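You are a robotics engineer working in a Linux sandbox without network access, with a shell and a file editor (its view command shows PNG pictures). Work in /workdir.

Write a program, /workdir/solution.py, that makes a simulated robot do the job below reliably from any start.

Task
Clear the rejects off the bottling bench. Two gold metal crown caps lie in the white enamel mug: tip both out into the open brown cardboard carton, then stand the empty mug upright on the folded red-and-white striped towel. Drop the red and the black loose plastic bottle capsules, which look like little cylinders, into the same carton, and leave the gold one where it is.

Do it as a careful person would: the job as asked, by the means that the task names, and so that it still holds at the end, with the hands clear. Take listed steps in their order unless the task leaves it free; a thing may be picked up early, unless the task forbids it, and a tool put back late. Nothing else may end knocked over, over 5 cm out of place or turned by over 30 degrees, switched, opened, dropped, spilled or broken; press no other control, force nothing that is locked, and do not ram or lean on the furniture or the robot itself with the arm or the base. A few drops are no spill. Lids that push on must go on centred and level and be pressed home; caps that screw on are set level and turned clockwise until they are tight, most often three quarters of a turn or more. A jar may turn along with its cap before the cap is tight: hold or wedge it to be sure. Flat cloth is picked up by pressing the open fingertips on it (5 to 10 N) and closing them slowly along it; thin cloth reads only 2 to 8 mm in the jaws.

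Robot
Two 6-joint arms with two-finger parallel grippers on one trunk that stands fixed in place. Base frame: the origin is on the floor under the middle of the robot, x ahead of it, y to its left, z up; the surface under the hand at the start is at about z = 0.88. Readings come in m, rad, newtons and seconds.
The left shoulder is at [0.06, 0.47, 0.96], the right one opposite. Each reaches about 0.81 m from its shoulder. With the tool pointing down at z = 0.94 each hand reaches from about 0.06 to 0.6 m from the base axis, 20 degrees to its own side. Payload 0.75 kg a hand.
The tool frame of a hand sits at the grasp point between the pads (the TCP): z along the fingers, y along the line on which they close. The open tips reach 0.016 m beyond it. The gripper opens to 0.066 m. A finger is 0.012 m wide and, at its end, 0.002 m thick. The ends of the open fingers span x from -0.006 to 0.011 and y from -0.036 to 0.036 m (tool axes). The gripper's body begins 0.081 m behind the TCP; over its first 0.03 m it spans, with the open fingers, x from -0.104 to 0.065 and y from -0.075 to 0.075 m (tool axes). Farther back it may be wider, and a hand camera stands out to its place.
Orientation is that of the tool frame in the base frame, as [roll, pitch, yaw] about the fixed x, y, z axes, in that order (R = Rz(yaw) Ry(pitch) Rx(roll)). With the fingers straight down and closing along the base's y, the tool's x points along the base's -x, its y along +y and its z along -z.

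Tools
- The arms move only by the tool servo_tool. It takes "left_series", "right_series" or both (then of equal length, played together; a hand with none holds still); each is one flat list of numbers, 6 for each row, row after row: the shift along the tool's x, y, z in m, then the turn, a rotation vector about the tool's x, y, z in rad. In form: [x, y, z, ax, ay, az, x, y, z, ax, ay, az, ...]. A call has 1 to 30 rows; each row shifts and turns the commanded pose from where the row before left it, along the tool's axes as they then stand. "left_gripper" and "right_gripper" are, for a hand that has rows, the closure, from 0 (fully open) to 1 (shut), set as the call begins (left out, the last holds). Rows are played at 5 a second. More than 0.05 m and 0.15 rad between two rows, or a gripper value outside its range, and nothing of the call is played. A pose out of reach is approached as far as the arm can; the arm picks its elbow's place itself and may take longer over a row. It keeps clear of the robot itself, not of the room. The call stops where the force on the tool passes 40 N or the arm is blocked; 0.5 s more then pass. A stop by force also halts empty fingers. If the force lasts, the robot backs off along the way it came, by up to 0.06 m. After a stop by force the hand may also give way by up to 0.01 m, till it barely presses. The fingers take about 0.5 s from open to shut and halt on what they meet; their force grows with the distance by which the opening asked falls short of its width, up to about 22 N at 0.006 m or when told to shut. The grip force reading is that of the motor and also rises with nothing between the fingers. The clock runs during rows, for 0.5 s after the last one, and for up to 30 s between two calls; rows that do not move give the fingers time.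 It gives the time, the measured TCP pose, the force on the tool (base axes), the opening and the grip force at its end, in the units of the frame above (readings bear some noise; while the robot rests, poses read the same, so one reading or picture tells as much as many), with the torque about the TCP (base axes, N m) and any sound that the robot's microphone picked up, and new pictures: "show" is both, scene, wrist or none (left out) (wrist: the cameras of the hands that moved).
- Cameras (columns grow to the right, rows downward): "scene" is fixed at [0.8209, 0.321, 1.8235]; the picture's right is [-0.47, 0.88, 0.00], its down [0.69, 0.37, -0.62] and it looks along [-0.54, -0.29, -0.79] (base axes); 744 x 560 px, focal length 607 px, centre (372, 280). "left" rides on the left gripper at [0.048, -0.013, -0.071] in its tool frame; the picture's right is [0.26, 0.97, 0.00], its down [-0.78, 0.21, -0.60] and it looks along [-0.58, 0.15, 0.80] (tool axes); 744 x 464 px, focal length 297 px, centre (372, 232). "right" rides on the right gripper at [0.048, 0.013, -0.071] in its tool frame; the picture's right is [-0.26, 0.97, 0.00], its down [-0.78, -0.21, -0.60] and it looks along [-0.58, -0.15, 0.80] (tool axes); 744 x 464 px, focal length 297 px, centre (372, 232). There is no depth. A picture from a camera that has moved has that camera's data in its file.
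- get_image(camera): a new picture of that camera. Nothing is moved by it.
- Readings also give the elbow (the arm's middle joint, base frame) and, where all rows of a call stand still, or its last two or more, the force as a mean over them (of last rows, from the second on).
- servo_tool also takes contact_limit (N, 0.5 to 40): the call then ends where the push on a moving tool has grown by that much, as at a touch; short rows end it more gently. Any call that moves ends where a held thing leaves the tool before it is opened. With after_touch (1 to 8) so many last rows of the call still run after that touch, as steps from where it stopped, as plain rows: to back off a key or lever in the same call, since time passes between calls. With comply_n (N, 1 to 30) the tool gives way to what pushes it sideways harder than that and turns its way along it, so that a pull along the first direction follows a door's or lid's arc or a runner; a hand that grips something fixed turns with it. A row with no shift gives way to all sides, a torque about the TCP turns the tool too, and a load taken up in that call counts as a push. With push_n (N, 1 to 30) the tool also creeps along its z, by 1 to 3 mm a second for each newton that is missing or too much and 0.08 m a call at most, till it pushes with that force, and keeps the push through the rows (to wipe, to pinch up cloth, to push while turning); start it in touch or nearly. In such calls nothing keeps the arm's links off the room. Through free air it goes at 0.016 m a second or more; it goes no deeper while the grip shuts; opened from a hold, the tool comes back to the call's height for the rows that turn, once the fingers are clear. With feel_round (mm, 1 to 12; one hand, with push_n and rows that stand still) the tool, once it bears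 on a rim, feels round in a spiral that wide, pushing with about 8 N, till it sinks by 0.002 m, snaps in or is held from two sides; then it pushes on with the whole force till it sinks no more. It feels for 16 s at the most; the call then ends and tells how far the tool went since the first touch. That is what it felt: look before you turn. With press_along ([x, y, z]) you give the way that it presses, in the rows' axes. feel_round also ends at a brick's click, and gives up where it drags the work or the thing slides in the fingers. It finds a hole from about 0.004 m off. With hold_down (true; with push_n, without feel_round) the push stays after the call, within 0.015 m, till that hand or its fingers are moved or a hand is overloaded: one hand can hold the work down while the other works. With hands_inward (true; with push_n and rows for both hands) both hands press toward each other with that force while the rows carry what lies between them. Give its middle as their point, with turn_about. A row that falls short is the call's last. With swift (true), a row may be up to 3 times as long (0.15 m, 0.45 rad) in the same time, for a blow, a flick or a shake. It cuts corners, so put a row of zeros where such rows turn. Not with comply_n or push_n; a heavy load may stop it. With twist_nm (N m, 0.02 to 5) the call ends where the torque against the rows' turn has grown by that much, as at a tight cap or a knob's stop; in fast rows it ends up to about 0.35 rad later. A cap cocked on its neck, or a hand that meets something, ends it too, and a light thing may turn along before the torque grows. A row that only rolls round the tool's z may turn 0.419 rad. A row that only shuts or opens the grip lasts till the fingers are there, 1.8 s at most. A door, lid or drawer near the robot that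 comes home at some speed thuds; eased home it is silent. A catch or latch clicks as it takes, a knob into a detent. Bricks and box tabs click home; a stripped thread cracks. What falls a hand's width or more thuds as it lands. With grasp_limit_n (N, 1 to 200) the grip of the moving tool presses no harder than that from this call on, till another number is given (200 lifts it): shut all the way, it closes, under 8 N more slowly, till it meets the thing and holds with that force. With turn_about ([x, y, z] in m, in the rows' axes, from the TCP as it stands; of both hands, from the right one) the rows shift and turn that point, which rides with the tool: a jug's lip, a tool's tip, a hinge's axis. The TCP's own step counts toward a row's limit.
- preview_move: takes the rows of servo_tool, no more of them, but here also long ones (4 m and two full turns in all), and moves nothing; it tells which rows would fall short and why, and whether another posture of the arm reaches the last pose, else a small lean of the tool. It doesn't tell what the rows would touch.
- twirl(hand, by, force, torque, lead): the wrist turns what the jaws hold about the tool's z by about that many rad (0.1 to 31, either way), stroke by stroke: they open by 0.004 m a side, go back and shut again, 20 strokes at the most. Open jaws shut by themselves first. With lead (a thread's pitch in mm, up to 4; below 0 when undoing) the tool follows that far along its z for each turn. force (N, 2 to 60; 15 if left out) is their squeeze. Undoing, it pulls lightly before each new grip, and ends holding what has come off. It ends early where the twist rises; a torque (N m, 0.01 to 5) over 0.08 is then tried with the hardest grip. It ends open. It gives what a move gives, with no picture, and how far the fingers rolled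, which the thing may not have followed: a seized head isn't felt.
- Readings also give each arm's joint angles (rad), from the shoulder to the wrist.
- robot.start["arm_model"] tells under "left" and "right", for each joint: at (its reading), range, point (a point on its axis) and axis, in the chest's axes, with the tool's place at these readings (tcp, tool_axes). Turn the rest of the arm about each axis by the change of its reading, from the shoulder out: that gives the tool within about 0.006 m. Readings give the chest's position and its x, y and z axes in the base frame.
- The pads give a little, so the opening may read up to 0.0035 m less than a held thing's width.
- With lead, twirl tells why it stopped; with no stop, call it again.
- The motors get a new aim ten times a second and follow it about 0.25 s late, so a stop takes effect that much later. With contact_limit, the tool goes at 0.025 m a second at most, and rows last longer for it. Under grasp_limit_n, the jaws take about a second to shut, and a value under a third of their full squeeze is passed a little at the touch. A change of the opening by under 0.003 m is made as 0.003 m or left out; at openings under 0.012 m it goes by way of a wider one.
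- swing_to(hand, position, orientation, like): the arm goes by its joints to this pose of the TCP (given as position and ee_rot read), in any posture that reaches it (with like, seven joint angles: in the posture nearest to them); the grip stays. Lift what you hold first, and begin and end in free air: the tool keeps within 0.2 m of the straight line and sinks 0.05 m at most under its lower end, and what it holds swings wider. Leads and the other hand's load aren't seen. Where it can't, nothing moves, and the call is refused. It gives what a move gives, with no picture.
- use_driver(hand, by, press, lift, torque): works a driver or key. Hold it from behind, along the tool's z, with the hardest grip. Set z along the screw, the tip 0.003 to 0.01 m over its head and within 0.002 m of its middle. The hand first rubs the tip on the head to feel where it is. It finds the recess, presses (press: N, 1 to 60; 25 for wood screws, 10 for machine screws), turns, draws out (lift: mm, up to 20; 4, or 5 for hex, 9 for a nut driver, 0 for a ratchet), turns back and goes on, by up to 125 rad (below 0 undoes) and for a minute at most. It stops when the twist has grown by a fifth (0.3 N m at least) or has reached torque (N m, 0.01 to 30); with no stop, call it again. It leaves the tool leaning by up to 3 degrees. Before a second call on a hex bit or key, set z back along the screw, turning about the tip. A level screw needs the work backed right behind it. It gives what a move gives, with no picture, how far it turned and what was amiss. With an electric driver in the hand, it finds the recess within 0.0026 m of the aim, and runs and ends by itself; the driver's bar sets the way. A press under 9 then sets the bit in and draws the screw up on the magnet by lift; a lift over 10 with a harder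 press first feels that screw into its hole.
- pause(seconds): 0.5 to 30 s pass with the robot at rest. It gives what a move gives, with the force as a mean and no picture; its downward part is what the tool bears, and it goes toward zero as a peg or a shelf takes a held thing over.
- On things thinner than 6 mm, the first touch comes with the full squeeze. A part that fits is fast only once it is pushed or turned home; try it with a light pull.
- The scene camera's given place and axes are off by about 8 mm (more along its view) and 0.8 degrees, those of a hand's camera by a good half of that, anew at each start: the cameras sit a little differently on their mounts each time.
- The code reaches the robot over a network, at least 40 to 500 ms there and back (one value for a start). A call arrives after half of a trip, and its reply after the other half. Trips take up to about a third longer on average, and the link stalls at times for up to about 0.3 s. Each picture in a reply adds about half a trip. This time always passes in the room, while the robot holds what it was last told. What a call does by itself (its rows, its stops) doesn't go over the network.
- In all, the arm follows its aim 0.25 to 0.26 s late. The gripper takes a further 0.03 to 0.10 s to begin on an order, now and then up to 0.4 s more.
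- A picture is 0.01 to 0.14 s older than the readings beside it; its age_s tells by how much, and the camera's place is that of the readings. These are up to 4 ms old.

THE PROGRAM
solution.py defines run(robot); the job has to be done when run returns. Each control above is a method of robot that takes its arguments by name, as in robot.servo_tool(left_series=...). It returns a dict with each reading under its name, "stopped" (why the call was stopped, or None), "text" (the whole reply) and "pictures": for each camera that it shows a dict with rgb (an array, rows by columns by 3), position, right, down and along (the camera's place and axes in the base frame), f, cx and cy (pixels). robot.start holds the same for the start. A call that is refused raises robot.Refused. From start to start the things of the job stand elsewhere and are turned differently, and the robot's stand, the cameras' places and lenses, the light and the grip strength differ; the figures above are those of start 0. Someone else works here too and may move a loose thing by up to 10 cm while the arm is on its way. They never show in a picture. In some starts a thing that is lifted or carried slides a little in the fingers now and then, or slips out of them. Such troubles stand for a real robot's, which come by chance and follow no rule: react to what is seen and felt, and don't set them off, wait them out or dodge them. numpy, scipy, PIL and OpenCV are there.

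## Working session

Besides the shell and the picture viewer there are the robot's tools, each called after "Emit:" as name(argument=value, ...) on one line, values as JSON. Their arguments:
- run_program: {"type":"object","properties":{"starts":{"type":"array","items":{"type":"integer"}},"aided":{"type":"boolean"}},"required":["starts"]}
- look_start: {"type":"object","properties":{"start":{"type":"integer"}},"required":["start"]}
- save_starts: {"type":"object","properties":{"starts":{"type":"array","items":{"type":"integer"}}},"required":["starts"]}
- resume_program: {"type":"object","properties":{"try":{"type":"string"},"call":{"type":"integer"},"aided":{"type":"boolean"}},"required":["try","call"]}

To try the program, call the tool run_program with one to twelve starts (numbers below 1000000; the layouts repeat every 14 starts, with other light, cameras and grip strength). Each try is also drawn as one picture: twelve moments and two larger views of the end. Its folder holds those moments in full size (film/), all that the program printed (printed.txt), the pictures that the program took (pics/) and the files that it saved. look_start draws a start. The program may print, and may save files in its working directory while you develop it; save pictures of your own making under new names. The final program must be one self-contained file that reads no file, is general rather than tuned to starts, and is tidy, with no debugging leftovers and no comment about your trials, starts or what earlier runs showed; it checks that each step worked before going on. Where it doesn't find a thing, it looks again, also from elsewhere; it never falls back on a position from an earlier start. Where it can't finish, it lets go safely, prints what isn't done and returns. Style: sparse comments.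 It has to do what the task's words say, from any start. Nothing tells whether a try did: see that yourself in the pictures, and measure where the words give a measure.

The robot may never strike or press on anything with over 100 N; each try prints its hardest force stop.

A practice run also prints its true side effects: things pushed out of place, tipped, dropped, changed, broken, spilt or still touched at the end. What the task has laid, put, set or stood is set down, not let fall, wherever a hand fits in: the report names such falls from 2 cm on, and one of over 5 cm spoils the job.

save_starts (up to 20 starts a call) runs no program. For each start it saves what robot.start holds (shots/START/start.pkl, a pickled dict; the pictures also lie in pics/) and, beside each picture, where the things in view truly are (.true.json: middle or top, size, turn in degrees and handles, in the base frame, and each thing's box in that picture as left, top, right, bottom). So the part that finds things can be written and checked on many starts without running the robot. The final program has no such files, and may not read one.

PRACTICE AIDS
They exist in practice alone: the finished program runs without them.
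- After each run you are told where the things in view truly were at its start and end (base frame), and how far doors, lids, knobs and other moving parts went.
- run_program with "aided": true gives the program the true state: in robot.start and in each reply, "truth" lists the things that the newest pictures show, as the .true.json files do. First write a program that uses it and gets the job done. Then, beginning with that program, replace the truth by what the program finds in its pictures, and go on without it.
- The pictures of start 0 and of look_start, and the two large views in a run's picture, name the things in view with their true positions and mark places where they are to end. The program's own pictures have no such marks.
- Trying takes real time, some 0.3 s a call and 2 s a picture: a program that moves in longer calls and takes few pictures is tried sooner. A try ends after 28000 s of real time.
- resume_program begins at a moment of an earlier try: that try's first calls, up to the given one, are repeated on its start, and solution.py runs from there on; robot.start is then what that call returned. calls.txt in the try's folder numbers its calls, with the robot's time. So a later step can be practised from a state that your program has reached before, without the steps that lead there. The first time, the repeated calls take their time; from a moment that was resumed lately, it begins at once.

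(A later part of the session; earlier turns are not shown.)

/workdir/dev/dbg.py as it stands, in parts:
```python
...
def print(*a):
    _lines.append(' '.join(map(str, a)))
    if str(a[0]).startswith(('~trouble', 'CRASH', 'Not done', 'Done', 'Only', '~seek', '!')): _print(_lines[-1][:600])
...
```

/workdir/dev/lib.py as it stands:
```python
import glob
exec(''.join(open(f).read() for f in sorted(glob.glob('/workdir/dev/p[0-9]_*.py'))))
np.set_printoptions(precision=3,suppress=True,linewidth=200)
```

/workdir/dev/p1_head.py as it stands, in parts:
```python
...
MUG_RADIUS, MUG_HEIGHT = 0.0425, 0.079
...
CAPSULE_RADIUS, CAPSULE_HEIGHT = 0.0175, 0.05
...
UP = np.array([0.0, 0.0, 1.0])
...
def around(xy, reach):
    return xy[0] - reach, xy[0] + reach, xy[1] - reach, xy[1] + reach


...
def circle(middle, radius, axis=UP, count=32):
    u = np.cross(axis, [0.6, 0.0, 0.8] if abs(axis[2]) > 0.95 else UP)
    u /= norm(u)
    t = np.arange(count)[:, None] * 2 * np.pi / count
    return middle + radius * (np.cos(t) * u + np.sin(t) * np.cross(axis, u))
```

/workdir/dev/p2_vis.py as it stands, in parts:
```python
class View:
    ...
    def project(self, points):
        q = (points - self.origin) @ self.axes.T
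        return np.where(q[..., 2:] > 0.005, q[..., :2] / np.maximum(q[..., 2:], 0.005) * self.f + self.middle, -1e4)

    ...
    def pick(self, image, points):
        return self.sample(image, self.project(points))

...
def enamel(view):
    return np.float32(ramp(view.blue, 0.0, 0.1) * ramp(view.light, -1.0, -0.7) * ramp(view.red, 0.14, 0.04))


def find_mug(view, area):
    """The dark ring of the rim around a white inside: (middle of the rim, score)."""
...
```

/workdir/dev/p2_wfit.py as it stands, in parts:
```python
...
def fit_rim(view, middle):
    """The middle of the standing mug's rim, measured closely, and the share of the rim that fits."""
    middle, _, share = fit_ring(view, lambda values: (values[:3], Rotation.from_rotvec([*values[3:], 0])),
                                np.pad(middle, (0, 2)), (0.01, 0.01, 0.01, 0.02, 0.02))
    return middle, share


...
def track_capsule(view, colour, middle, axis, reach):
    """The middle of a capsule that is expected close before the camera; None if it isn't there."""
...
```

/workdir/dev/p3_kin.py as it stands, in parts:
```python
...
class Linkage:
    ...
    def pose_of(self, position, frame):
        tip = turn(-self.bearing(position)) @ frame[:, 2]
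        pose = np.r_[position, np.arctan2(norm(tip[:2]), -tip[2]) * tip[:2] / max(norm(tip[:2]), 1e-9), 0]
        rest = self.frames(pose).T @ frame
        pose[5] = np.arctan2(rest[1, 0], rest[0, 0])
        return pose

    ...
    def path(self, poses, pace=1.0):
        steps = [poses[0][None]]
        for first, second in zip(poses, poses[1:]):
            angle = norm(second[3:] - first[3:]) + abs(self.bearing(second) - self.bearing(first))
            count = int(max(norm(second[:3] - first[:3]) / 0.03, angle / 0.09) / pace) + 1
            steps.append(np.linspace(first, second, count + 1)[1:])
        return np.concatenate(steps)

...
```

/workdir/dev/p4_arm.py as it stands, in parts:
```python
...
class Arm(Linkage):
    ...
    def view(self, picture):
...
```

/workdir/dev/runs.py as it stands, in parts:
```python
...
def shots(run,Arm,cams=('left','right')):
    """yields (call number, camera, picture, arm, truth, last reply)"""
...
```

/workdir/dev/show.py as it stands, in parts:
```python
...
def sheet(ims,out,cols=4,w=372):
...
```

Emit:
run_program(starts=[311,303,400,401,402,403,404,405])

```text
start 311: the program ran to its end; ended at 211 s after 115 calls; force stops 0; side effects: none; picture: runs/023_start311/film.png
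truly, at the start (base frame, m): enamel mug middle [0.4, -0.183, 0.92], turned -90.0 degrees; empty waste carton middle [0.52, 0.069, 0.935], turned 168.0 degrees; crown cap middle [0.4, -0.151, 0.887], turned -90.0 degrees; folded tea towel middle [0.346, -0.461, 0.888], turned 41.0 degrees; shrink capsule middle [0.378, 0.236, 0.905], turned -104.0 degrees; shrink capsule middle [0.41, 0.321, 0.905], turned 47.0 degrees; corked bottle middle [0.59, 0.562, 1.03], turned -90.0 degrees; shrink capsule middle [0.59, 0.402, 0.905], turned -90.0 degrees; wooden box lid middle [0.59, -0.518, 0.885], turned -90.0 degrees; corked bottle middle [0.575, 0.232, 1.03], turned -90.0 degrees; new cork middle [0.582, 0.667, 0.908], turned -34.0 degrees; new cork middle [0.582, 0.712, 0.908], turned -87.0 degrees; juice bottle middle [0.59, -0.188, 0.995], turned -90.0 degrees
truly, at the end (base frame, m): enamel mug middle [0.325, -0.463, 0.937], turned -157.0 degrees; empty waste carton middle [0.52, 0.069, 0.935], turned 168.0 degrees; crown cap middle [0.504, 0.015, 0.887], turned 37.0 degrees; crown cap middle [0.493, 0.069, 0.887], turned 61.0 degrees; folded tea towel middle [0.346, -0.461, 0.888], turned 41.0 degrees; shrink capsule middle [0.455, 0.027, 0.902], turned -5.0 degrees; shrink capsule middle [0.547, 0.067, 0.909], turned -53.0 degrees; corked bottle middle [0.59, 0.562, 1.03], turned -90.0 degrees; wooden box lid middle [0.59, -0.518, 0.885], turned -90.0 degrees; stoppers drawer middle [0.445, -0.69, 0.745], slid to 0.0 (shut 0.0, open 0.315)
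truly, parts that move: stoppers drawer slides from 0 (shut) to 315 (open) mm: 0 at the start, 0 to 0 on the way, 0 at the end; corks drawer slides from 0 (shut) to 315 (open) mm: 0 at the start, 0 to 0 on the way, 0 at the end; sprung label roller slides from 0 (shut) to 22 (open) mm: -0 at the start, -0 to -0 on the way, -0 at the end; labeller roller arm turns from 0 (shut) to 52 (open) degrees: 0 at the start, 0 to 0 on the way, 0 at the end; labeller turntable turns from 0 (shut) to 360 (open) degrees: 0 at the start, 0 to 0 on the way, 0 at the end; bottle labeller crank turns from 0 (shut) to 360 (open) degrees: 0 at the start, 0 to 0 on the way, 0 at the end
Done.

start 303: the program ran to its end; ended at 219 s after 119 calls; force stops 0; side effects: none; picture: runs/023_start303/film.png
truly, at the start (base frame, m): enamel mug middle [0.45, -0.271, 0.92], turned -90.0 degrees; empty waste carton middle [0.428, -0.042, 0.935], turned 83.0 degrees; crown cap middle [0.45, -0.239, 0.887], turned -90.0 degrees; folded tea towel middle [0.452, -0.556, 0.888], turned 140.0 degrees; shrink capsule middle [0.475, 0.28, 0.905], turned -34.0 degrees; shrink capsule middle [0.535, 0.266, 0.905], turned -78.0 degrees; corked bottle middle [0.64, 0.474, 1.03], turned -90.0 degrees; new cork middle [0.632, 0.579, 0.908], turned -34.0 degrees; juice bottle middle [0.64, -0.276, 0.995], turned -90.0 degrees; new cork middle [0.632, 0.624, 0.908], turned -87.0 degrees; shrink capsule middle [0.64, 0.314, 0.905], turned -90.0 degrees
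truly, at the end (base frame, m): enamel mug middle [0.443, -0.558, 0.937], turned -155.0 degrees; empty waste carton middle [0.428, -0.042, 0.935], turned 83.0 degrees; crown cap middle [0.418, -0.139, 0.887], turned 146.0 degrees; crown cap middle [0.377, -0.132, 0.887], turned -6.0 degrees; folded tea towel middle [0.452, -0.556, 0.888], turned 140.0 degrees; shrink capsule middle [0.433, -0.015, 0.909], turned -60.0 degrees; shrink capsule middle [0.449, -0.124, 0.902], turned 32.0 degrees; corked bottle middle [0.64, 0.474, 1.03], turned -90.0 degrees; house wine bottle middle [0.63, 0.774, 1.03], turned -90.0 degrees
truly, parts that move: cloths drawer slides from 0 (shut) to 315 (open) mm: 0 at the start, 0 to 0 on the way, 0 at the end; sprung label roller slides from 0 (shut) to 22 (open) mm: -0 at the start, -0 to -0 on the way, -0 at the end; ribbon drawer slides from 0 (shut) to 315 (open) mm: 0 at the start, 0 to 0 on the way, 0 at the end; labeller roller arm turns from 0 (shut) to 52 (open) degrees: 0 at the start, 0 to 0 on the way, 0 at the end; labeller turntable turns from 0 (shut) to 360 (open) degrees: 0 at the start, 0 to 0 on the way, 0 at the end; bottle labeller crank turns from 0 (shut) to 360 (open) degrees: 0 at the start, 0 to 0 on the way, 0 at the end
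Done.

start 400: the program ran to its end; ended at 204 s after 112 calls; force stops 0; side effects: none; picture: runs/023_start400/film.png
truly, at the start (base frame, m): enamel mug middle [0.4, -0.242, 0.92], turned -90.0 degrees; empty waste carton middle [0.361, 0.012, 0.935], turned 95.0 degrees; crown cap middle [0.4, -0.21, 0.887], turned -90.0 degrees; crown cap middle [0.4, -0.244, 0.887], turned -90.0 degrees; folded tea towel middle [0.366, -0.46, 0.888], turned 60.0 degrees; shrink capsule middle [0.445, 0.197, 0.905], turned 171.0 degrees; shrink capsule middle [0.367, 0.238, 0.905], turned 99.0 degrees; corked bottle middle [0.59, 0.503, 1.03], turned -90.0 degrees; new cork middle [0.582, 0.608, 0.908], turned -34.0 degrees; shrink capsule middle [0.59, 0.343, 0.905], turned -90.0 degrees; juice bottle middle [0.59, -0.247, 0.995], turned -90.0 degrees; wooden box lid middle [0.59, -0.577, 0.885], turned -90.0 degrees; new cork middle [0.582, 0.653, 0.908], turned -87.0 degrees; corked bottle middle [0.575, 0.173, 1.03], turned -90.0 degrees; new cork middle [0.582, 0.698, 0.908], turned -140.0 degrees; new cork middle [0.638, 0.608, 0.908], turned 125.0 degrees
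truly, at the end (base frame, m): enamel mug middle [0.352, -0.453, 0.937], turned -146.0 degrees; empty waste carton middle [0.361, 0.012, 0.935], turned 95.0 degrees; crown cap middle [0.394, -0.074, 0.887], turned 48.0 degrees; crown cap middle [0.434, -0.072, 0.887], turned 86.0 degrees; folded tea towel middle [0.366, -0.46, 0.888], turned 60.0 degrees; shrink capsule middle [0.334, -0.044, 0.902], turned -172.0 degrees; shrink capsule middle [0.339, 0.073, 0.902], turned 55.0 degrees; wooden box lid middle [0.59, -0.577, 0.885], turned -90.0 degrees; stoppers drawer middle [0.445, -0.64, 0.745], slid to 0.0 (shut 0.0, open 0.315)
truly, parts that move: stoppers drawer slides from 0 (shut) to 315 (open) mm: 0 at the start, 0 to 0 on the way, 0 at the end; cloths drawer slides from 0 (shut) to 315 (open) mm: 0 at the start, 0 to 0 on the way, 0 at the end; ribbon drawer slides from 0 (shut) to 315 (open) mm: 0 at the start, 0 to 0 on the way, 0 at the end; sprung label roller slides from 0 (shut) to 22 (open) mm: -0 at the start, -0 to -0 on the way, -0 at the end; labeller roller arm turns from 0 (shut) to 52 (open) degrees: 0 at the start, 0 to 0 on the way, 0 at the end; labeller turntable turns from 0 (shut) to 360 (open) degrees: 0 at the start, 0 to 0 on the way, 0 at the end
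Done.

start 401: the program ran to its end; ended at 241 s after 111 calls; force stops 0; side effects: none; picture: runs/023_start401/film.png
truly, at the start (base frame, m): enamel mug middle [0.45, -0.271, 0.92], turned -90.0 degrees; empty waste carton middle [0.428, -0.042, 0.935], turned 83.0 degrees; crown cap middle [0.45, -0.239, 0.887], turned -90.0 degrees; crown cap middle [0.45, -0.273, 0.887], turned -90.0 degrees; folded tea towel middle [0.452, -0.556, 0.888], turned 140.0 degrees; shrink capsule middle [0.535, 0.266, 0.905], turned -78.0 degrees; corked bottle middle [0.64, 0.474, 1.03], turned -90.0 degrees; new cork middle [0.632, 0.579, 0.908], turned -34.0 degrees; juice bottle middle [0.64, -0.276, 0.995], turned -90.0 degrees; new cork middle [0.632, 0.624, 0.908], turned -87.0 degrees; shrink capsule middle [0.64, 0.314, 0.905], turned -90.0 degrees
truly, at the end (base frame, m): enamel mug middle [0.459, -0.566, 0.937], turned -76.0 degrees; empty waste carton middle [0.428, -0.042, 0.935], turned 83.0 degrees; crown cap middle [0.376, -0.06, 0.887], turned 178.0 degrees; crown cap middle [0.428, -0.061, 0.887], turned 176.0 degrees; folded tea towel middle [0.452, -0.556, 0.888], turned 140.0 degrees; shrink capsule middle [0.41, 0.021, 0.902], turned -154.0 degrees; shrink capsule middle [0.45, -0.131, 0.902], turned 37.0 degrees; corked bottle middle [0.64, 0.474, 1.03], turned -90.0 degrees; wooden box lid middle [0.64, -0.606, 0.885], turned -90.0 degrees
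truly, parts that move: cloths drawer slides from 0 (shut) to 315 (open) mm: 0 at the start, 0 to 0 on the way, 0 at the end; sprung label roller slides from 0 (shut) to 22 (open) mm: -0 at the start, -0 to -0 on the way, -0 at the end; ribbon drawer slides from 0 (shut) to 315 (open) mm: 0 at the start, 0 to 0 on the way, 0 at the end; labeller roller arm turns from 0 (shut) to 52 (open) degrees: 0 at the start, 0 to 0 on the way, 0 at the end; labeller turntable turns from 0 (shut) to 360 (open) degrees: 0 at the start, 0 to 0 on the way, 0 at the end; bottle labeller crank turns from 0 (shut) to 360 (open) degrees: 0 at the start, 0 to 0 on the way, 0 at the end
Done.

start 402: the program ran to its end; ended at 197 s after 116 calls; force stops 0; side effects: none; picture: runs/023_start402/film.png
truly, at the start (base frame, m): enamel mug middle [0.37, -0.215, 0.92], turned -90.0 degrees; empty waste carton middle [0.364, -0.02, 0.935], turned 179.0 degrees; crown cap middle [0.37, -0.183, 0.887], turned -90.0 degrees; crown cap middle [0.37, -0.217, 0.887], turned -90.0 degrees; folded tea towel middle [0.343, -0.542, 0.888], turned 15.0 degrees; shrink capsule middle [0.424, 0.24, 0.905], turned -24.0 degrees; shrink capsule middle [0.342, 0.35, 0.905], turned -96.0 degrees; corked bottle middle [0.56, 0.53, 1.03], turned -90.0 degrees; shrink capsule middle [0.56, 0.37, 0.905], turned -90.0 degrees; wooden box lid middle [0.56, -0.55, 0.885], turned -90.0 degrees; new cork middle [0.552, 0.635, 0.908], turned -34.0 degrees; corked bottle middle [0.545, 0.2, 1.03], turned -90.0 degrees; juice bottle middle [0.56, -0.22, 0.995], turned -90.0 degrees; new cork middle [0.552, 0.68, 0.908], turned -87.0 degrees; new cork middle [0.608, 0.635, 0.908], turned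 125.0 degrees; new cork middle [0.552, 0.725, 0.908], turned -140.0 degrees
truly, at the end (base frame, m): enamel mug middle [0.341, -0.544, 0.937], turned -168.0 degrees; empty waste carton middle [0.364, -0.02, 0.935], turned 179.0 degrees; crown cap middle [0.368, -0.013, 0.887], turned -89.0 degrees; crown cap middle [0.277, -0.08, 0.887], turned -115.0 degrees; folded tea towel middle [0.343, -0.542, 0.888], turned 15.0 degrees; shrink capsule middle [0.32, -0.042, 0.902], turned -37.0 degrees; shrink capsule middle [0.321, 0.007, 0.909], turned -133.0 degrees; corked bottle middle [0.56, 0.53, 1.03], turned -90.0 degrees; wooden box lid middle [0.56, -0.55, 0.885], turned -90.0 degrees; shrink capsule middle [0.56, 0.37, 0.905], turned -90.0 degrees; stoppers drawer middle [0.445, -0.69, 0.745], slid to 0.0 (shut 0.0, open 0.315)
truly, parts that move: ribbon drawer slides from 0 (shut) to 315 (open) mm: 0 at the start, 0 to 0 on the way, 0 at the end; sprung label roller slides from 0 (shut) to 22 (open) mm: -0 at the start, -0 to -0 on the way, -0 at the end; labeller roller arm turns from 0 (shut) to 52 (open) degrees: 0 at the start, 0 to 0 on the way, 0 at the end; stoppers drawer slides from 0 (shut) to 315 (open) mm: 0 at the start, 0 to 0 on the way, 0 at the end
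Done.

start 403: the program ran to its end; ended at 221 s after 108 calls; force stops 0; side effects: none; picture: runs/023_start403/film.png
truly, at the start (base frame, m): enamel mug middle [0.4, -0.152, 0.92], turned -90.0 degrees; empty waste carton middle [0.375, 0.12, 0.935], turned -62.0 degrees; crown cap middle [0.4, -0.12, 0.887], turned -90.0 degrees; crown cap middle [0.4, -0.154, 0.887], turned -90.0 degrees; folded tea towel middle [0.41, -0.389, 0.888], turned -91.0 degrees; shrink capsule middle [0.451, 0.34, 0.905], turned 156.0 degrees; shrink capsule middle [0.382, 0.44, 0.905], turned -75.0 degrees; corked bottle middle [0.59, 0.593, 1.03], turned -90.0 degrees; corked bottle middle [0.575, 0.263, 1.03], turned -90.0 degrees; shrink capsule middle [0.59, 0.433, 0.905], turned -90.0 degrees; wooden box lid middle [0.59, -0.487, 0.885], turned -90.0 degrees; new cork middle [0.582, 0.698, 0.908], turned -34.0 degrees; ribbon drawer middle [0.445, 0.37, 0.745], slid to 0.0 (shut 0.0, open 0.315)
truly, at the end (base frame, m): enamel mug middle [0.402, -0.403, 0.937], turned -138.0 degrees; empty waste carton middle [0.375, 0.12, 0.935], turned -62.0 degrees; crown cap middle [0.278, 0.151, 0.899], turned 103.0 degrees; crown cap middle [0.344, 0.048, 0.887], turned 129.0 degrees; folded tea towel middle [0.41, -0.389, 0.888], turned -91.0 degrees; shrink capsule middle [0.373, 0.116, 0.909], turned -158.0 degrees; shrink capsule middle [0.33, 0.193, 0.902], turned -142.0 degrees; corked bottle middle [0.59, 0.593, 1.03], turned -90.0 degrees; wooden box lid middle [0.59, -0.487, 0.885], turned -90.0 degrees; shrink capsule middle [0.59, 0.433, 0.905], turned -90.0 degrees; stoppers drawer middle [0.445, -0.59, 0.745], slid to 0.0 (shut 0.0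, open 0.315); wooden box lid middle [0.58, -0.797, 0.905], turned -89.0 degrees
truly, parts that move: ribbon drawer slides from 0 (shut) to 315 (open) mm: 0 at the start, 0 to 0 on the way, 0 at the end; stoppers drawer slides from 0 (shut) to 315 (open) mm: 0 at the start, 0 to 0 on the way, 0 at the end; sprung label roller slides from 0 (shut) to 22 (open) mm: -0 at the start, -0 to -0 on the way, -0 at the end; labeller roller arm turns from 0 (shut) to 52 (open) degrees: 0 at the start, 0 to 0 on the way, 0 at the end; labeller turntable turns from 0 (shut) to 360 (open) degrees: 0 at the start, 0 to 0 on the way, 0 at the end
Done.

start 404: the program ran to its end; ended at 215 s after 123 calls; force stops 0; side effects: none; picture: runs/023_start404/film.png
truly, at the start (base frame, m): enamel mug middle [0.45, -0.214, 0.92], turned -90.0 degrees; empty waste carton middle [0.392, -0.034, 0.935], turned 175.0 degrees; crown cap middle [0.45, -0.182, 0.887], turned -90.0 degrees; folded tea towel middle [0.453, -0.526, 0.888], turned 60.0 degrees; shrink capsule middle [0.424, 0.376, 0.905], turned 54.0 degrees; shrink capsule middle [0.5, 0.35, 0.905], turned 2.0 degrees; corked bottle middle [0.64, 0.531, 1.03], turned -90.0 degrees; shrink capsule middle [0.64, 0.371, 0.905], turned -90.0 degrees; wooden box lid middle [0.64, -0.549, 0.885], turned -90.0 degrees; new cork middle [0.632, 0.636, 0.908], turned -34.0 degrees; corked bottle middle [0.625, 0.201, 1.03], turned -90.0 degrees
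truly, at the end (base frame, m): enamel mug middle [0.443, -0.528, 0.937], turned -160.0 degrees; empty waste carton middle [0.392, -0.034, 0.935], turned 175.0 degrees; crown cap middle [0.337, 0.031, 0.887], turned 97.0 degrees; crown cap middle [0.314, 0.031, 0.892], turned -23.0 degrees; folded tea towel middle [0.453, -0.526, 0.888], turned 60.0 degrees; shrink capsule middle [0.388, 0.017, 0.902], turned 40.0 degrees; shrink capsule middle [0.338, -0.03, 0.902], turned -51.0 degrees; corked bottle middle [0.64, 0.531, 1.03], turned -90.0 degrees; new cork middle [0.632, 0.681, 0.908], turned -87.0 degrees
truly, parts that move: cloths drawer slides from 0 (shut) to 315 (open) mm: 0 at the start, 0 to 0 on the way, 0 at the end; ribbon drawer slides from 0 (shut) to 315 (open) mm: 0 at the start, 0 to 0 on the way, 0 at the end; sprung label roller slides from 0 (shut) to 22 (open) mm: -0 at the start, -0 to -0 on the way, -0 at the end; labeller roller arm turns from 0 (shut) to 52 (open) degrees: 0 at the start, 0 to 0 on the way, 0 at the end
Done.

start 405: the program ran to its end; ended at 406 s after 237 calls; force stops 0; side effects: none; picture: runs/023_start405/film.png
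truly, at the start (base frame, m): enamel mug middle [0.4, -0.082, 0.92], turned -90.0 degrees; empty waste carton middle [0.434, 0.136, 0.935], turned 91.0 degrees; crown cap middle [0.4, -0.05, 0.887], turned -90.0 degrees; crown cap middle [0.4, -0.084, 0.887], turned -90.0 degrees; folded tea towel middle [0.343, -0.386, 0.888], turned 37.0 degrees; shrink capsule middle [0.4, 0.363, 0.905], turned -53.0 degrees; shrink capsule middle [0.37, 0.486, 0.905], turned -49.0 degrees; corked bottle middle [0.575, 0.333, 1.03], turned -90.0 degrees; shrink capsule middle [0.59, 0.503, 0.905], turned -90.0 degrees; corked bottle middle [0.59, 0.663, 1.03], turned -90.0 degrees; wooden box lid middle [0.59, -0.417, 0.885], turned -90.0 degrees
truly, at the end (base frame, m): enamel mug middle [0.333, -0.39, 0.937], turned -142.0 degrees; empty waste carton middle [0.434, 0.136, 0.935], turned 91.0 degrees; crown cap middle [0.412, 0.106, 0.887], turned -73.0 degrees; crown cap middle [0.444, 0.168, 0.887], turned 47.0 degrees; folded tea towel middle [0.343, -0.386, 0.888], turned 37.0 degrees; shrink capsule middle [0.497, 0.174, 0.909], turned -64.0 degrees; shrink capsule middle [0.445, 0.215, 0.902], turned -179.0 degrees; corked bottle middle [0.59, 0.663, 1.03], turned -90.0 degrees; shrink capsule middle [0.59, 0.503, 0.905], turned -90.0 degrees; wooden box lid middle [0.58, -0.727, 0.905], turned -89.0 degrees; wooden box lid middle [0.58, -0.727, 0.895], turned -91.0 degrees; corked bottle middle [0.575, 0.333, 1.03], turned -90.0 degrees; wooden box lid middle [0.58, -0.727, 0.885], turned -89.0 degrees; stoppers drawer middle [0.445, -0.59, 0.745], slid to 0.0 (shut 0.0, open 0.315); wooden box lid middle [0.59, -0.417, 0.885], turned -90.0 degrees
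truly, parts that move: stoppers drawer slides from 0 (shut) to 315 (open) mm: 0 at the start, 0 to 0 on the way, 0 at the end; cloths drawer slides from 0 (shut) to 315 (open) mm: 0 at the start, 0 to 0 on the way, 0 at the end; branding press ram slides from 0 (shut) to 84 (open) mm: -0 at the start, -0 to -0 on the way, -0 at the end; branding press lever turns from 0 (shut) to 80 (open) degrees: -0 at the start, -0 to -0 on the way, -0 at the end; crown capper ram slides from 0 (shut) to 36 (open) mm: 0 at the start, 0 to 0 on the way, 0 at the end; sprung label roller slides from 0 (shut) to 22 (open) mm: -0 at the start, -0 to -0 on the way, -0 at the end; labeller roller arm turns from 0 (shut) to 52 (open) degrees: 0 at the start, 0 to 0 on the way, 0 at the end; bottle labeller crank turns from 0 (shut) to 360 (open) degrees: 0 at the start, 0 to 0 on the way, 0 at the end
~seek mug [ 0.406 -0.07 ]
~seek mug [ 0.406 -0.07 ]
~seek mug (0.3, -0.3)
~seek mug (0.42, -0.3)
~seek mug (0.54, -0.3)
~seek mug (0.3, -0.46)
~seek mug (0.42, -0.46)
~seek mug (0.54, -0.46)
~seek mug (0.3, -0.14)
~seek mug (0.42, -0.14)
~seek mug (0.54, -0.14)
~seek mug [ 0.403 -0.067]
~seek mug (0.42, 0.02)
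~seek mug (0.54, 0.02)
~trouble: the mug wasn't found
~seek mug [ 0.406 -0.07 ]
~seek mug [ 0.406 -0.07 ]
~seek mug (0.3, -0.3)
~seek mug (0.42, -0.3)
~seek mug (0.54, -0.3)
~seek mug (0.3, -0.46)
~seek mug (0.42, -0.46)
~seek mug (0.54, -0.46)
~seek mug (0.3, -0.14)
~seek mug (0.42, -0.14)
~seek mug (0.54, -0.14)
~seek mug [ 0.403 -0.067]
~seek mug (0.42, 0.02)
~seek mug (0.54, 0.02)
~trouble: the mug wasn't found
~seek mug [ 0.406 -0.07 ]
~seek mug [ 0.406 -0.07 ]
~seek mug (0.3, -0.3)
~seek mug (0.42, -0.3)
~seek mug (0.54, -0.3)
~seek mug (0.3, -0.46)
~seek mug (0.42, -0.46)
~seek mug (0.54, -0.46)
~seek mug (0.3, -0.14)
~seek mug (0.42, -0.14)
~seek mug (0.54, -0.14)
~seek mug [ 0.403 -0.067]
~seek mug [ 0.405 -0.068]
~seek mug (0.54, 0.02)
~trouble: the mug wasn't found
~seek mug [ 0.406 -0.07 ]
~seek mug [ 0.406 -0.07 ]
~seek mug (0.3, -0.3)
~seek mug (0.42, -0.3)
~seek mug (0.54, -0.3)
~seek mug (0.3, -0.46)
~seek mug (0.42, -0.46)
~seek mug (0.54, -0.46)
~seek mug (0.3, -0.14)
~seek mug (0.42, -0.14)
~seek mug (0.54, -0.14)
Done.
```

```bash
cd /workdir; grep "^~mug\|^~held\|^~handle" runs/023_start405/log.txt | cut -c1-100; cat > /tmp/t.py <<'E'
import sys; sys.path.insert(0,'/workdir/dev')
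from lib import *; from runs import *; from show import sheet
for n,c,p,arm,truth,last in shots('runs/023_start405',Arm,('right',)):
    v=arm.view(p); r,sc=find_mug(v,around([0.406,-0.07],0.16)); print(r,sc,fit_rim(v,r),v.bench_colour)
    c=circle(r,MUG_RADIUS-0.009); print([np.percentile(v.pick(i,c),[20,50,80]).round(2) for i in (v.blue,v.red,v.light,enamel(v))])
    break
s0=cv2.imread('runs/023_start405/pics/000_right.png')
sheet([('start',s0),('view',p['rgb'][...,::-1]),('enamel',np.uint8(np.dstack([enamel(v)]*3)*255))],'/tmp/a.png',3,460)
E
python3 /tmp/t.py
```

```text
~mug [ 0.403 -0.072  0.97 ] 0.66 0.52 [ 0.322 -0.142  1.185]
~mug [ 0.403 -0.073  0.97 ] 0.64 0.53 [ 0.322 -0.143  1.184]
~mug [ 0.402 -0.075  0.972] 0.52 0.41 [ 0.245 -0.184  1.2  ]
~mug [ 0.405 -0.075  0.966] 0.64 0.5 [ 0.327 -0.2    1.185]
~mug [ 0.403 -0.067  0.967] 0.8 0.72 [ 0.222 -0.099  1.152]
~mug [ 0.403 -0.072  0.971] 0.65 0.52 [ 0.319 -0.136  1.184]
~mug [ 0.406 -0.068  0.961] 0.68 0.46 [ 0.319 -0.088  1.162]
~mug [ 0.403 -0.072  0.97 ] 0.62 0.49 [ 0.322 -0.141  1.185]
~mug [ 0.404 -0.072  0.97 ] 0.66 0.54 [ 0.323 -0.141  1.185]
~mug [ 0.403 -0.075  0.972] 0.56 0.45 [ 0.246 -0.185  1.201]
~mug [ 0.405 -0.076  0.967] 0.6 0.47 [ 0.327 -0.2    1.186]
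~mug [ 0.403 -0.067  0.967] 0.77 0.67 [ 0.222 -0.1    1.155]
~mug [ 0.403 -0.071  0.971] 0.56 0.42 [ 0.32  -0.138  1.186]
~mug [ 0.405 -0.068  0.962] 0.73 0.54 [ 0.319 -0.088  1.162]
~mug [ 0.404 -0.072  0.969] 0.63 0.49 [ 0.323 -0.142  1.185]
~mug [ 0.403 -0.072  0.97 ] 0.63 0.48 [ 0.323 -0.141  1.187]
~mug [ 0.403 -0.075  0.972] 0.5 0.39 [ 0.247 -0.185  1.201]
~mug [ 0.405 -0.075  0.966] 0.64 0.48 [ 0.327 -0.2    1.186]
~mug [ 0.403 -0.067  0.967] 0.79 0.72 [ 0.223 -0.1    1.154]
~mug [ 0.403 -0.072  0.971] 0.66 0.54 [ 0.319 -0.136  1.186]
~mug [ 0.405 -0.068  0.962] 0.74 0.57 [ 0.321 -0.087  1.163]
~mug [ 0.403 -0.071  0.97 ] 0.67 0.54 [ 0.326 -0.131  1.171]
~mug [ 0.403 -0.072  0.971] 0.57 0.44 [ 0.323 -0.141  1.187]
~mug [ 0.404 -0.072  0.969] 0.66 0.53 [ 0.324 -0.14   1.186]
~mug [ 0.402 -0.076  0.973] 0.5 0.4 [ 0.247 -0.184  1.203]
~mug [ 0.405 -0.075  0.966] 0.64 0.5 [ 0.328 -0.2    1.188]
~mug [ 0.403 -0.067  0.967] 0.78 0.71 [ 0.223 -0.1    1.154]
~mug [ 0.404 -0.072  0.97 ] 0.7 0.58 [ 0.32  -0.138  1.186]
~handle [-0. -1.  0.] gold 0.04091942409699419
~mug [ 0.401 -0.067  0.963] 0.77 0.82 [ 0.337 -0.097  1.089]
~mug [ 0.401 -0.066  0.963] 0.79 [ 0.334 -0.092  1.082]
~mug [ 0.4   -0.064  0.96 ] 0.88 [ 0.335 -0.091  1.023]
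~held [ 0.001 -0.04  -0.013] [-0.023  0.    -1.   ] 0.93 0.0032
~held [ 0.002 -0.04  -0.013] [-0.018  0.    -1.   ] 0.87 0.0032
~held [ 0.001 -0.04  -0.013] [ 0.014  0.    -1.   ] 0.87 0.0028
~mug [ 0.348 -0.39   0.978] 0.76 0.62 [ 0.286 -0.387  1.192]
~handle [-0.819 -0.574  0.   ] gold 0.0
[ 0.404 -0.072  0.968] 0.6563315391540527 (array([ 0.403, -0.072,  0.97 ]), 0.5162538528442383) [254.602 223.208 168.63 ]
[array([0.18, 0.2 , 0.21]), array([-0.1 , -0.08, -0.06]), array([-0.12, -0.  ,  0.09]), array([1., 1., 1.])]
```

View /tmp/a.png

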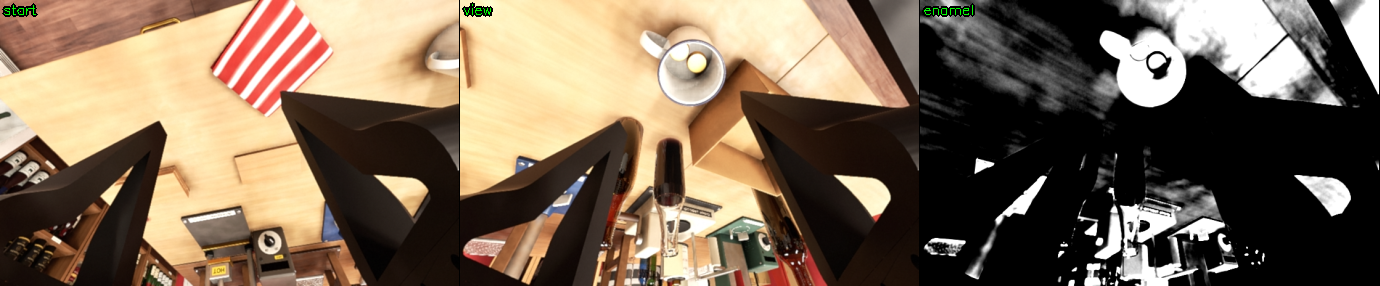

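```bash
cd /workdir; cat > dev/margins.py <<'E'
import re,glob,sys,numpy as np,collections
num=lambda l:[float(x) for x in re.findall(r'-?\d+\.?\d*(?:e-?\d+)?',l)]
R=collections.defaultdict(list)
for f in sorted(f for p in sys.argv[1:] for f in glob.glob(p+'/log.txt')):
    s=f.split('start')[1][:-8]
    for l in open(f):
        if l[0]!='~': continue
        k=l.split()[0]; v=num(l)
        if k=='~mug' and len(v)==8: R['mug score>.4'].append((v[3],s)); R['mug share>.55'].append((v[4],s))
        if k=='~mug' and len(v)==7: R['mug track>.45'].append((v[3],s))
        if k=='~held': R['held>.45'].append((v[6],s))
        if k in('~red','~black') and v[-1]>0.6: R[k+' rough>.45'].append((v[6],s)); R[k+' share>.75'].append((v[-1],s))
        if k=='~track': R['track score>.35'].append((v[6],s)); R['track share>.55'].append((v[7],s))
        if k=='~in' and v: R['in carton>.45'].append((v[0],s))
        if k=='~caps': R['caps>.7'].append((v[0],s))
        if k=='~carton': R['carton>.4'].append((v[-1],s))
        if k=='~handle': R['gold'].append((v[-1] if v[-1]>0.005 else 9,s)); R['-nogold'].append((-v[-1] if v[-1]<0.02 else 0,s))
        if k=='~towel' and l.count('Box')==2: R['over towel>.1'].append((v[3],s))
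        if k=='~towel' and l.count('Box')==1 and v[3]>0: R['on towel>.06'].append((v[3],s)); R['on towel depth>.036'].append((v[4],s))
for k,v in R.items():
    best={}
    for x,s in v: best[s]=min(best.get(s,9),x)
    o=sorted((round(x,3),s) for s,x in best.items()); print(k,len(o),' '.join(f'{x}({s})' for x,s in o[:6]),'med',o[len(o)//2][0])
E
python3 dev/margins.py 'runs/01[4589]*' 'runs/02[23]*'
```

```text
carton>.4 42 0.616(306) 0.62(400) 0.634(137) 0.666(303) 0.68(212) 0.68(301) med 0.751
mug score>.4 42 0.5(405) 0.53(303) 0.62(304) 0.62(402) 0.63(212) 0.64(139) med 0.77
mug share>.55 42 0.37(139) 0.39(405) 0.44(303) 0.65(311) 0.65(402) 0.66(212) med 0.83
gold 42 0.033(213) 0.041(405) 0.043(311) 0.048(301) 0.058(214) 0.058(304) med 0.123
-nogold 42 0(134) 0(135) 0(136) 0(137) 0(138) 0(139) med 0
mug track>.45 42 0.7(212) 0.78(402) 0.79(405) 0.82(304) 0.84(307) 0.86(139) med 0.93
held>.45 42 0.03(136) 0.15(135) 0.22(205) 0.29(134) 0.44(403) 0.64(208) med 0.78
over towel>.1 42 0.088(139) 0.18(303) 0.195(205) 0.213(216) 0.233(214) 0.253(202) med 0.429
on towel>.06 41 0.152(403) 0.17(137) 0.176(300) 0.177(306) 0.181(208) 0.181(213) med 0.225
on towel depth>.036 41 0.047(303) 0.057(210) 0.058(215) 0.059(140) 0.061(209) 0.064(214) med 0.07
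caps>.7 42 0.49(311) 0.8(404) 0.82(310) 0.83(138) 0.85(309) 0.87(137) med 0.95
~red rough>.45 42 0.81(204) 0.87(134) 0.87(138) 0.87(400) 0.88(403) 0.89(212) med 0.92
~red share>.75 42 0.83(135) 0.83(401) 0.84(205) 0.84(303) 0.87(204) 0.94(306) med 1.0
track score>.35 42 0.0(140) 0.35(138) 0.41(139) 0.63(300) 0.65(301) 0.66(213) med 0.79
track share>.55 42 0.0(140) 0.52(138) 0.64(300) 0.65(202) 0.69(216) 0.73(311) med 0.83
in carton>.45 42 0.16(136) 0.19(300) 0.26(138) 0.28(134) 0.5(208) 0.53(303) med 0.74
~black rough>.45 42 0.55(303) 0.65(402) 0.66(214) 0.67(301) 0.74(213) 0.76(212) med 0.87
~black share>.75 42 0.99(303) 0.99(307) 1.0(134) 1.0(135) 1.0(136) 1.0(137) med 1.0
```

```bash
cd /workdir; grep "^~\|heard" runs/022_start300/log.txt | sed -n '/~caps/,$p' | cut -c1-150; grep "~held" runs/023_start403/log.txt; grep -h "^~red\|^~black" runs/01[4589]*/log.txt runs/02[23]*/log.txt | awk '$NF<0.9{print $1,$NF}' | sort | uniq -c | tr '\n' ';'
```

```text
~caps [0.94, 0.84, 0.71, 0.55]
~survey Box(xy=array([ 0.411, -0.408]), yaw=0.7853981633974483, score=0.2700083553791046) [[0.636, 0.306], [0.652, -0.118], [0.652, -0.018]] {'mug': [
~red [0.406 0.419 0.905] [0. 0. 1.] 0.89 [0.416 0.419 0.89 ] 1.0
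~others [0.418 0.42  0.905] [array([0.472, 0.353]), array([0.456, 0.355])]
~track [0.418 0.42  0.905] [0.405 0.41  0.909] 0.91 0.88
~close in [-0.013 -0.01   0.004] [ 0.     0.    -0.004]
~track [0.405 0.41  0.909] [0.405 0.41  0.907] 0.9 0.93
~close in [-0.     0.001 -0.001] [ 0.004  0.003 -0.002]
~track [0.405 0.41  0.907] [0.407 0.412 0.914] 0.63 0.64
~close in [0.002 0.002 0.006] [-0.001  0.     0.001]
~overlook [0.293 0.2   1.12  0.    0.    0.   ] 1.0
~in carton [(0.19, -0.051), (0.18, -0.009), (0.16, -0.019)]
~survey Box(xy=array([ 0.411, -0.408]), yaw=0.7853981633974483, score=0.2729087769985199) [[0.636, 0.306], [0.652, -0.118], [0.652, -0.018]] {'mug': [
~red [0.416 0.407 0.905] [0. 0. 1.] 0.93 [0.425 0.407 0.891] 1.0
~others [0.428 0.406 0.905] [array([0.474, 0.355]), array([0.458, 0.357])]
~track [0.428 0.406 0.905] [0.427 0.392 0.901] 0.86 0.85
~close in [-0.001 -0.014 -0.004] [0.001 0.001 0.   ]
~track [0.427 0.392 0.901] [0.427 0.393 0.901] 0.93 0.87
~close in [0.    0.001 0.001] [0.    0.001 0.004]
~track [0.427 0.393 0.901] [0.432 0.394 0.903] 0.91 0.82
~close in [0.004 0.001 0.002] [0.003 0.    0.004]
~drop [0.373 0.16  0.997 0.436 0.    0.   ] [0.373 0.158 0.996] 0.0322
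~overlook [0.293 0.2   1.12  0.    0.    0.   ] 1.0
~in carton [(0.94, 0.084), (0.31, -0.014), (0.19, -0.065)]
~survey Box(xy=array([ 0.411, -0.408]), yaw=0.7853981633974483, score=0.2751440107822418) [[0.64, 0.302], [0.652, -0.118], [0.652, -0.018]] {'mug': [a
~black [0.459 0.357 0.905] [0. 0. 1.] 0.84 [0.469 0.355 0.89 ] 1.0
~others [0.471 0.354 0.905] [array([0.685, 0.429])]
~track [0.471 0.354 0.905] [0.468 0.342 0.901] 0.81 1.0
~close in [-0.003 -0.012 -0.004] [0.003 0.004 0.001]
~track [0.468 0.342 0.901] [0.469 0.343 0.901] 0.92 0.99
~close in [0.001 0.    0.   ] [0.    0.002 0.001]
~track [0.469 0.343 0.901] [0.472 0.345 0.904] 0.86 0.99
~close in [0.004 0.002 0.003] [-0.002  0.001  0.002]
~drop [0.353 0.2   0.997 0.436 0.    0.   ] [0.353 0.2   0.997] 0.0319
~overlook [0.293 0.2   1.12  0.    0.    0.   ] 1.0
~in carton [(0.69, 0.021), (0.67, -0.032), (0.43, 0.009)]
~held [ 0.003 -0.04  -0.018] [ 0.011  0.    -1.   ] 0.73 0.0036
~held [ 0.004 -0.04  -0.018] [ 0.042  0.    -0.999] 0.62 0.0036
~held [ 0.004 -0.04  -0.018] [ 0.038  0.    -0.999] 0.44 0.0036
      1 ~black 0.23;      1 ~black 0.25;      2 ~black 0.28;      1 ~black 0.31;      1 ~black 0.5;      2 ~red 0.83;      5 ~red 0.84;      1 ~red 0.85;      1 ~red 0.87;      1 ~red 0.88;
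```

```bash
cd /workdir; sed -n '/~close in \[0.002 0.002 0.006\]/,/~overlook/p' runs/022_start300/log.txt | cut -c1-140; python3 - <<'E'
import sys; sys.path.insert(0,'/workdir/dev')
from lib import *; from runs import *; from show import sheet
S=[(n,p) for n,c,p,arm,t,l in shots('runs/022_start300',Arm,('left',))]
print([n for n,p in S])
sheet([(n,p['rgb'][...,::-1]) for n,p in (S[3],S[4],S[9])],'/tmp/a.png',3,460)
E
```

```text
~close in [0.002 0.002 0.006] [-0.001  0.     0.001]
  #70 t=108.7 l n=2 p=[0.4017, 0.4134, 0.9122] F=[1.1, -2.1, -11.4] op=0.0661 q=[ 2.31  0.58  0.64 -1.14]  
  #71 t=109.7 l n=2 p=[0.4061, 0.4137, 0.9207] F=[-0.5, -1.1, -11.1] op=0.0661 q=[ 2.28  0.56  0.66 -1.1 ]  
  #72 t=115.5 l n=6 p=[0.4074, 0.412, 0.924] F=[1.5, -2.0, -5.1] op=0.0 q=[ 2.27  0.55  0.67 -1.09]  
  #73 t=116.9 l n=4 p=[0.4079, 0.4128, 0.9701] F=[1.3, -1.8, -10.5] op=0.0 q=[ 2.18  0.46  0.83 -0.97]  
  #74 t=118.1 l n=3 p=[0.408, 0.413, 0.9707] F=[1.6, -1.6, -9.6] op=0.0 q=[ 2.17  0.46  0.83 -0.97]  
  #75 t=120.9 l n=6 p=[0.408, 0.4131, 0.9709] F=[0.6, 0.5, 1.7] op=0.0371 q=[ 2.17  0.46  0.83 -0.97]  
  #76 t=122.3 l n=4 p=[0.4088, 0.4119, 1.0395] F=[1.1, 1.0, -9.6] op=0.0371 q=[ 2.    0.38  1.05 -0.83]  
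  #77 get_image {'camera': 'scene'} 
~overlook [0.293 0.2   1.12  0.    0.    0.   ] 1.0
[55, 59, 62, 65, 69, 79, 83, 87, 90, 96, 110, 114, 117, 120, 122, 134]
```

View /tmp/a.png

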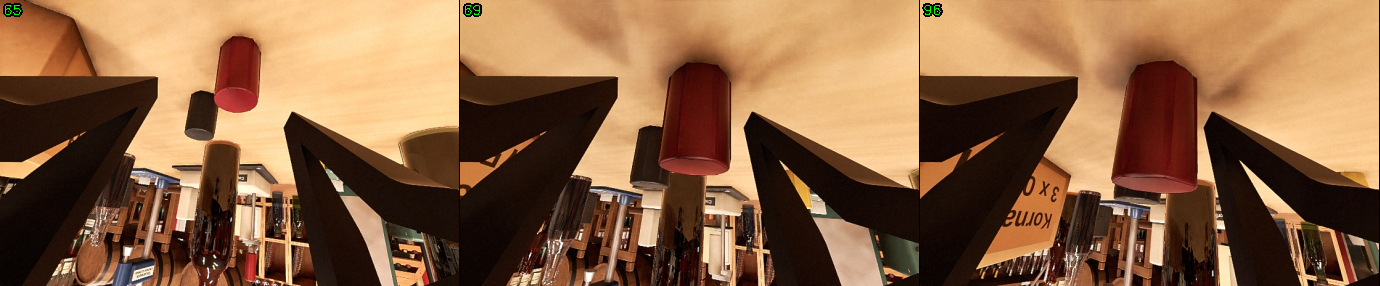

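```bash
cd /workdir; cat > /tmp/t.py <<'E'
import sys; sys.path.insert(0,'/workdir/dev')
from lib import *; from runs import *; from show import sheet
ims=[]
for n,c,p,arm,t,l in shots('runs/022_start300',Arm,('left',)):
    v=arm.view(p)
    if n in (62,69,87,90):
        g={62:[0.418,0.42,0.905],69:[0.405,0.41,0.907],87:[0.427,0.392,0.901],90:[0.427,0.393,0.901]}[n]
        m=track_capsule(v,'red',np.array(g),UP,0.04 if n==62 else 0.014)
        print(n,(m-arm.position)@arm.frame,arm.pose_of(arm.position,arm.frame),len(arm.mount_errors),np.median(arm.mount_errors,axis=0))
        im=p['rgb'][...,::-1].copy(); u=np.int32(v.project(m))
        for e in (-1,1): cv2.polylines(im,[np.int32(v.project(circle(m+e*0.025*UP,CAPSULE_RADIUS)))],True,(0,255,0),1)
        ims.append((n,cv2.resize(im[20:340,200:560],(744,464*0+661))))
cv2.imwrite('/tmp/a.png',np.hstack([cv2.resize(i,(350,311),interpolation=cv2.INTER_AREA) for n,i in ims]))
E
python3 /tmp/t.py
```

```text
~track [0.418 0.42  0.905] [0.405 0.41  0.909] 0.91 0.88
62 [ 0.008 -0.017  0.069] [ 0.392  0.44   0.972  0.463 -0.261  0.526] 2 [-0.004 -0.    -0.009]
~track [0.405 0.41  0.907] [0.407 0.412 0.914] 0.64 0.63
69 [ 0.     0.002 -0.   ] [ 0.406  0.41   0.913  0.456 -0.26   0.534] 3 [-0.007  0.004  0.001]
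~track [0.427 0.392 0.901] [0.427 0.392 0.901] 0.93 0.85
87 [-0.004 -0.011  0.08 ] [ 0.408  0.432  0.968  0.38  -0.369  0.789] 5 [-0.007  0.004  0.002]
~track [0.427 0.393 0.901] [0.427 0.393 0.901] 0.93 0.86
90 [0.003 0.001 0.066] [ 0.408  0.417  0.96   0.377 -0.365  0.783] 5 [-0.007  0.004  0.002]
```

View /tmp/a.png

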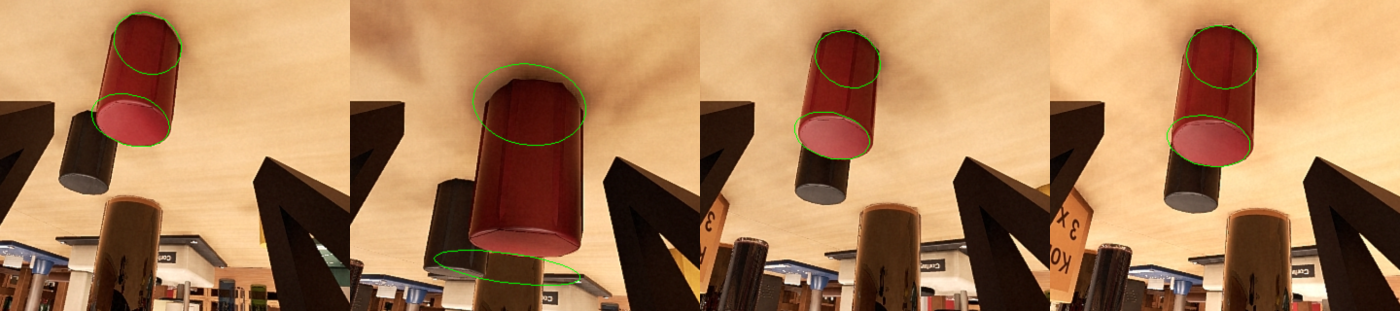

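```bash
cd /workdir; cat > dev/t_tr.py <<'E'
import sys,re; sys.path.insert(0,'/workdir/dev')
import lib; from lib import *; from runs import *
lib.print=lambda *a:None
num=lambda l:[float(x) for x in re.findall(r'-?\d+\.?\d*(?:e-?\d+)?',l)]
out=[]
for run in sorted(glob.glob('runs/01[89]*')+glob.glob('runs/02[23]*')):
    T={}; 
    for l in open(run+'/log.txt'):
        if 'get_image' in l: n=int(num(l)[0])
        if l.startswith(('~red','~black')): col=l.split()[0][1:]; T[n]=(col,'find',np.array(num(l)[:3]))
        if l.startswith('~track'): T[n]=(col,'track',np.array(num(l)[:3]))
    for n,c,p,arm,t,l in shots(run,Arm,('left',)):
        v=arm.view(p)
        if n in T: out.append((run,n,*T[n],p['file'],v.origin,v.axes,v.bench_colour,arm.position,arm.frame,arm.opening))
    E=np.array(arm.mount_errors)*1000; d=np.abs(E-np.median(E,axis=0)).max(1)
    if d.max()>3 or len(E)<8: print(run[-3:],len(E),np.round(np.median(E,axis=0)),[(i,np.round(E[i]).tolist()) for i in np.where(d>3)[0]])
pickle.dump(out,open('/tmp/tr.pkl','wb'))
E
python3 dev/t_tr.py
```

```text
200 3 [-5.  3.  4.] []
201 7 [-8.  1.  3.] []
202 7 [-3.  5.  4.] []
203 5 [-2.  3.  5.] []
300 9 [-7.  5.  2.] [(np.int64(1), [0.0, -5.0, -19.0])]
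302 7 [ 4.  1. -3.] []
308 7 [ 11.  -2. -15.] []
310 12 [-1.  2. -3.] [(np.int64(4), [6.0, -7.0, -20.0])]
311 7 [-7.  5.  7.] []
311 5 [-6.  5.  7.] []
```

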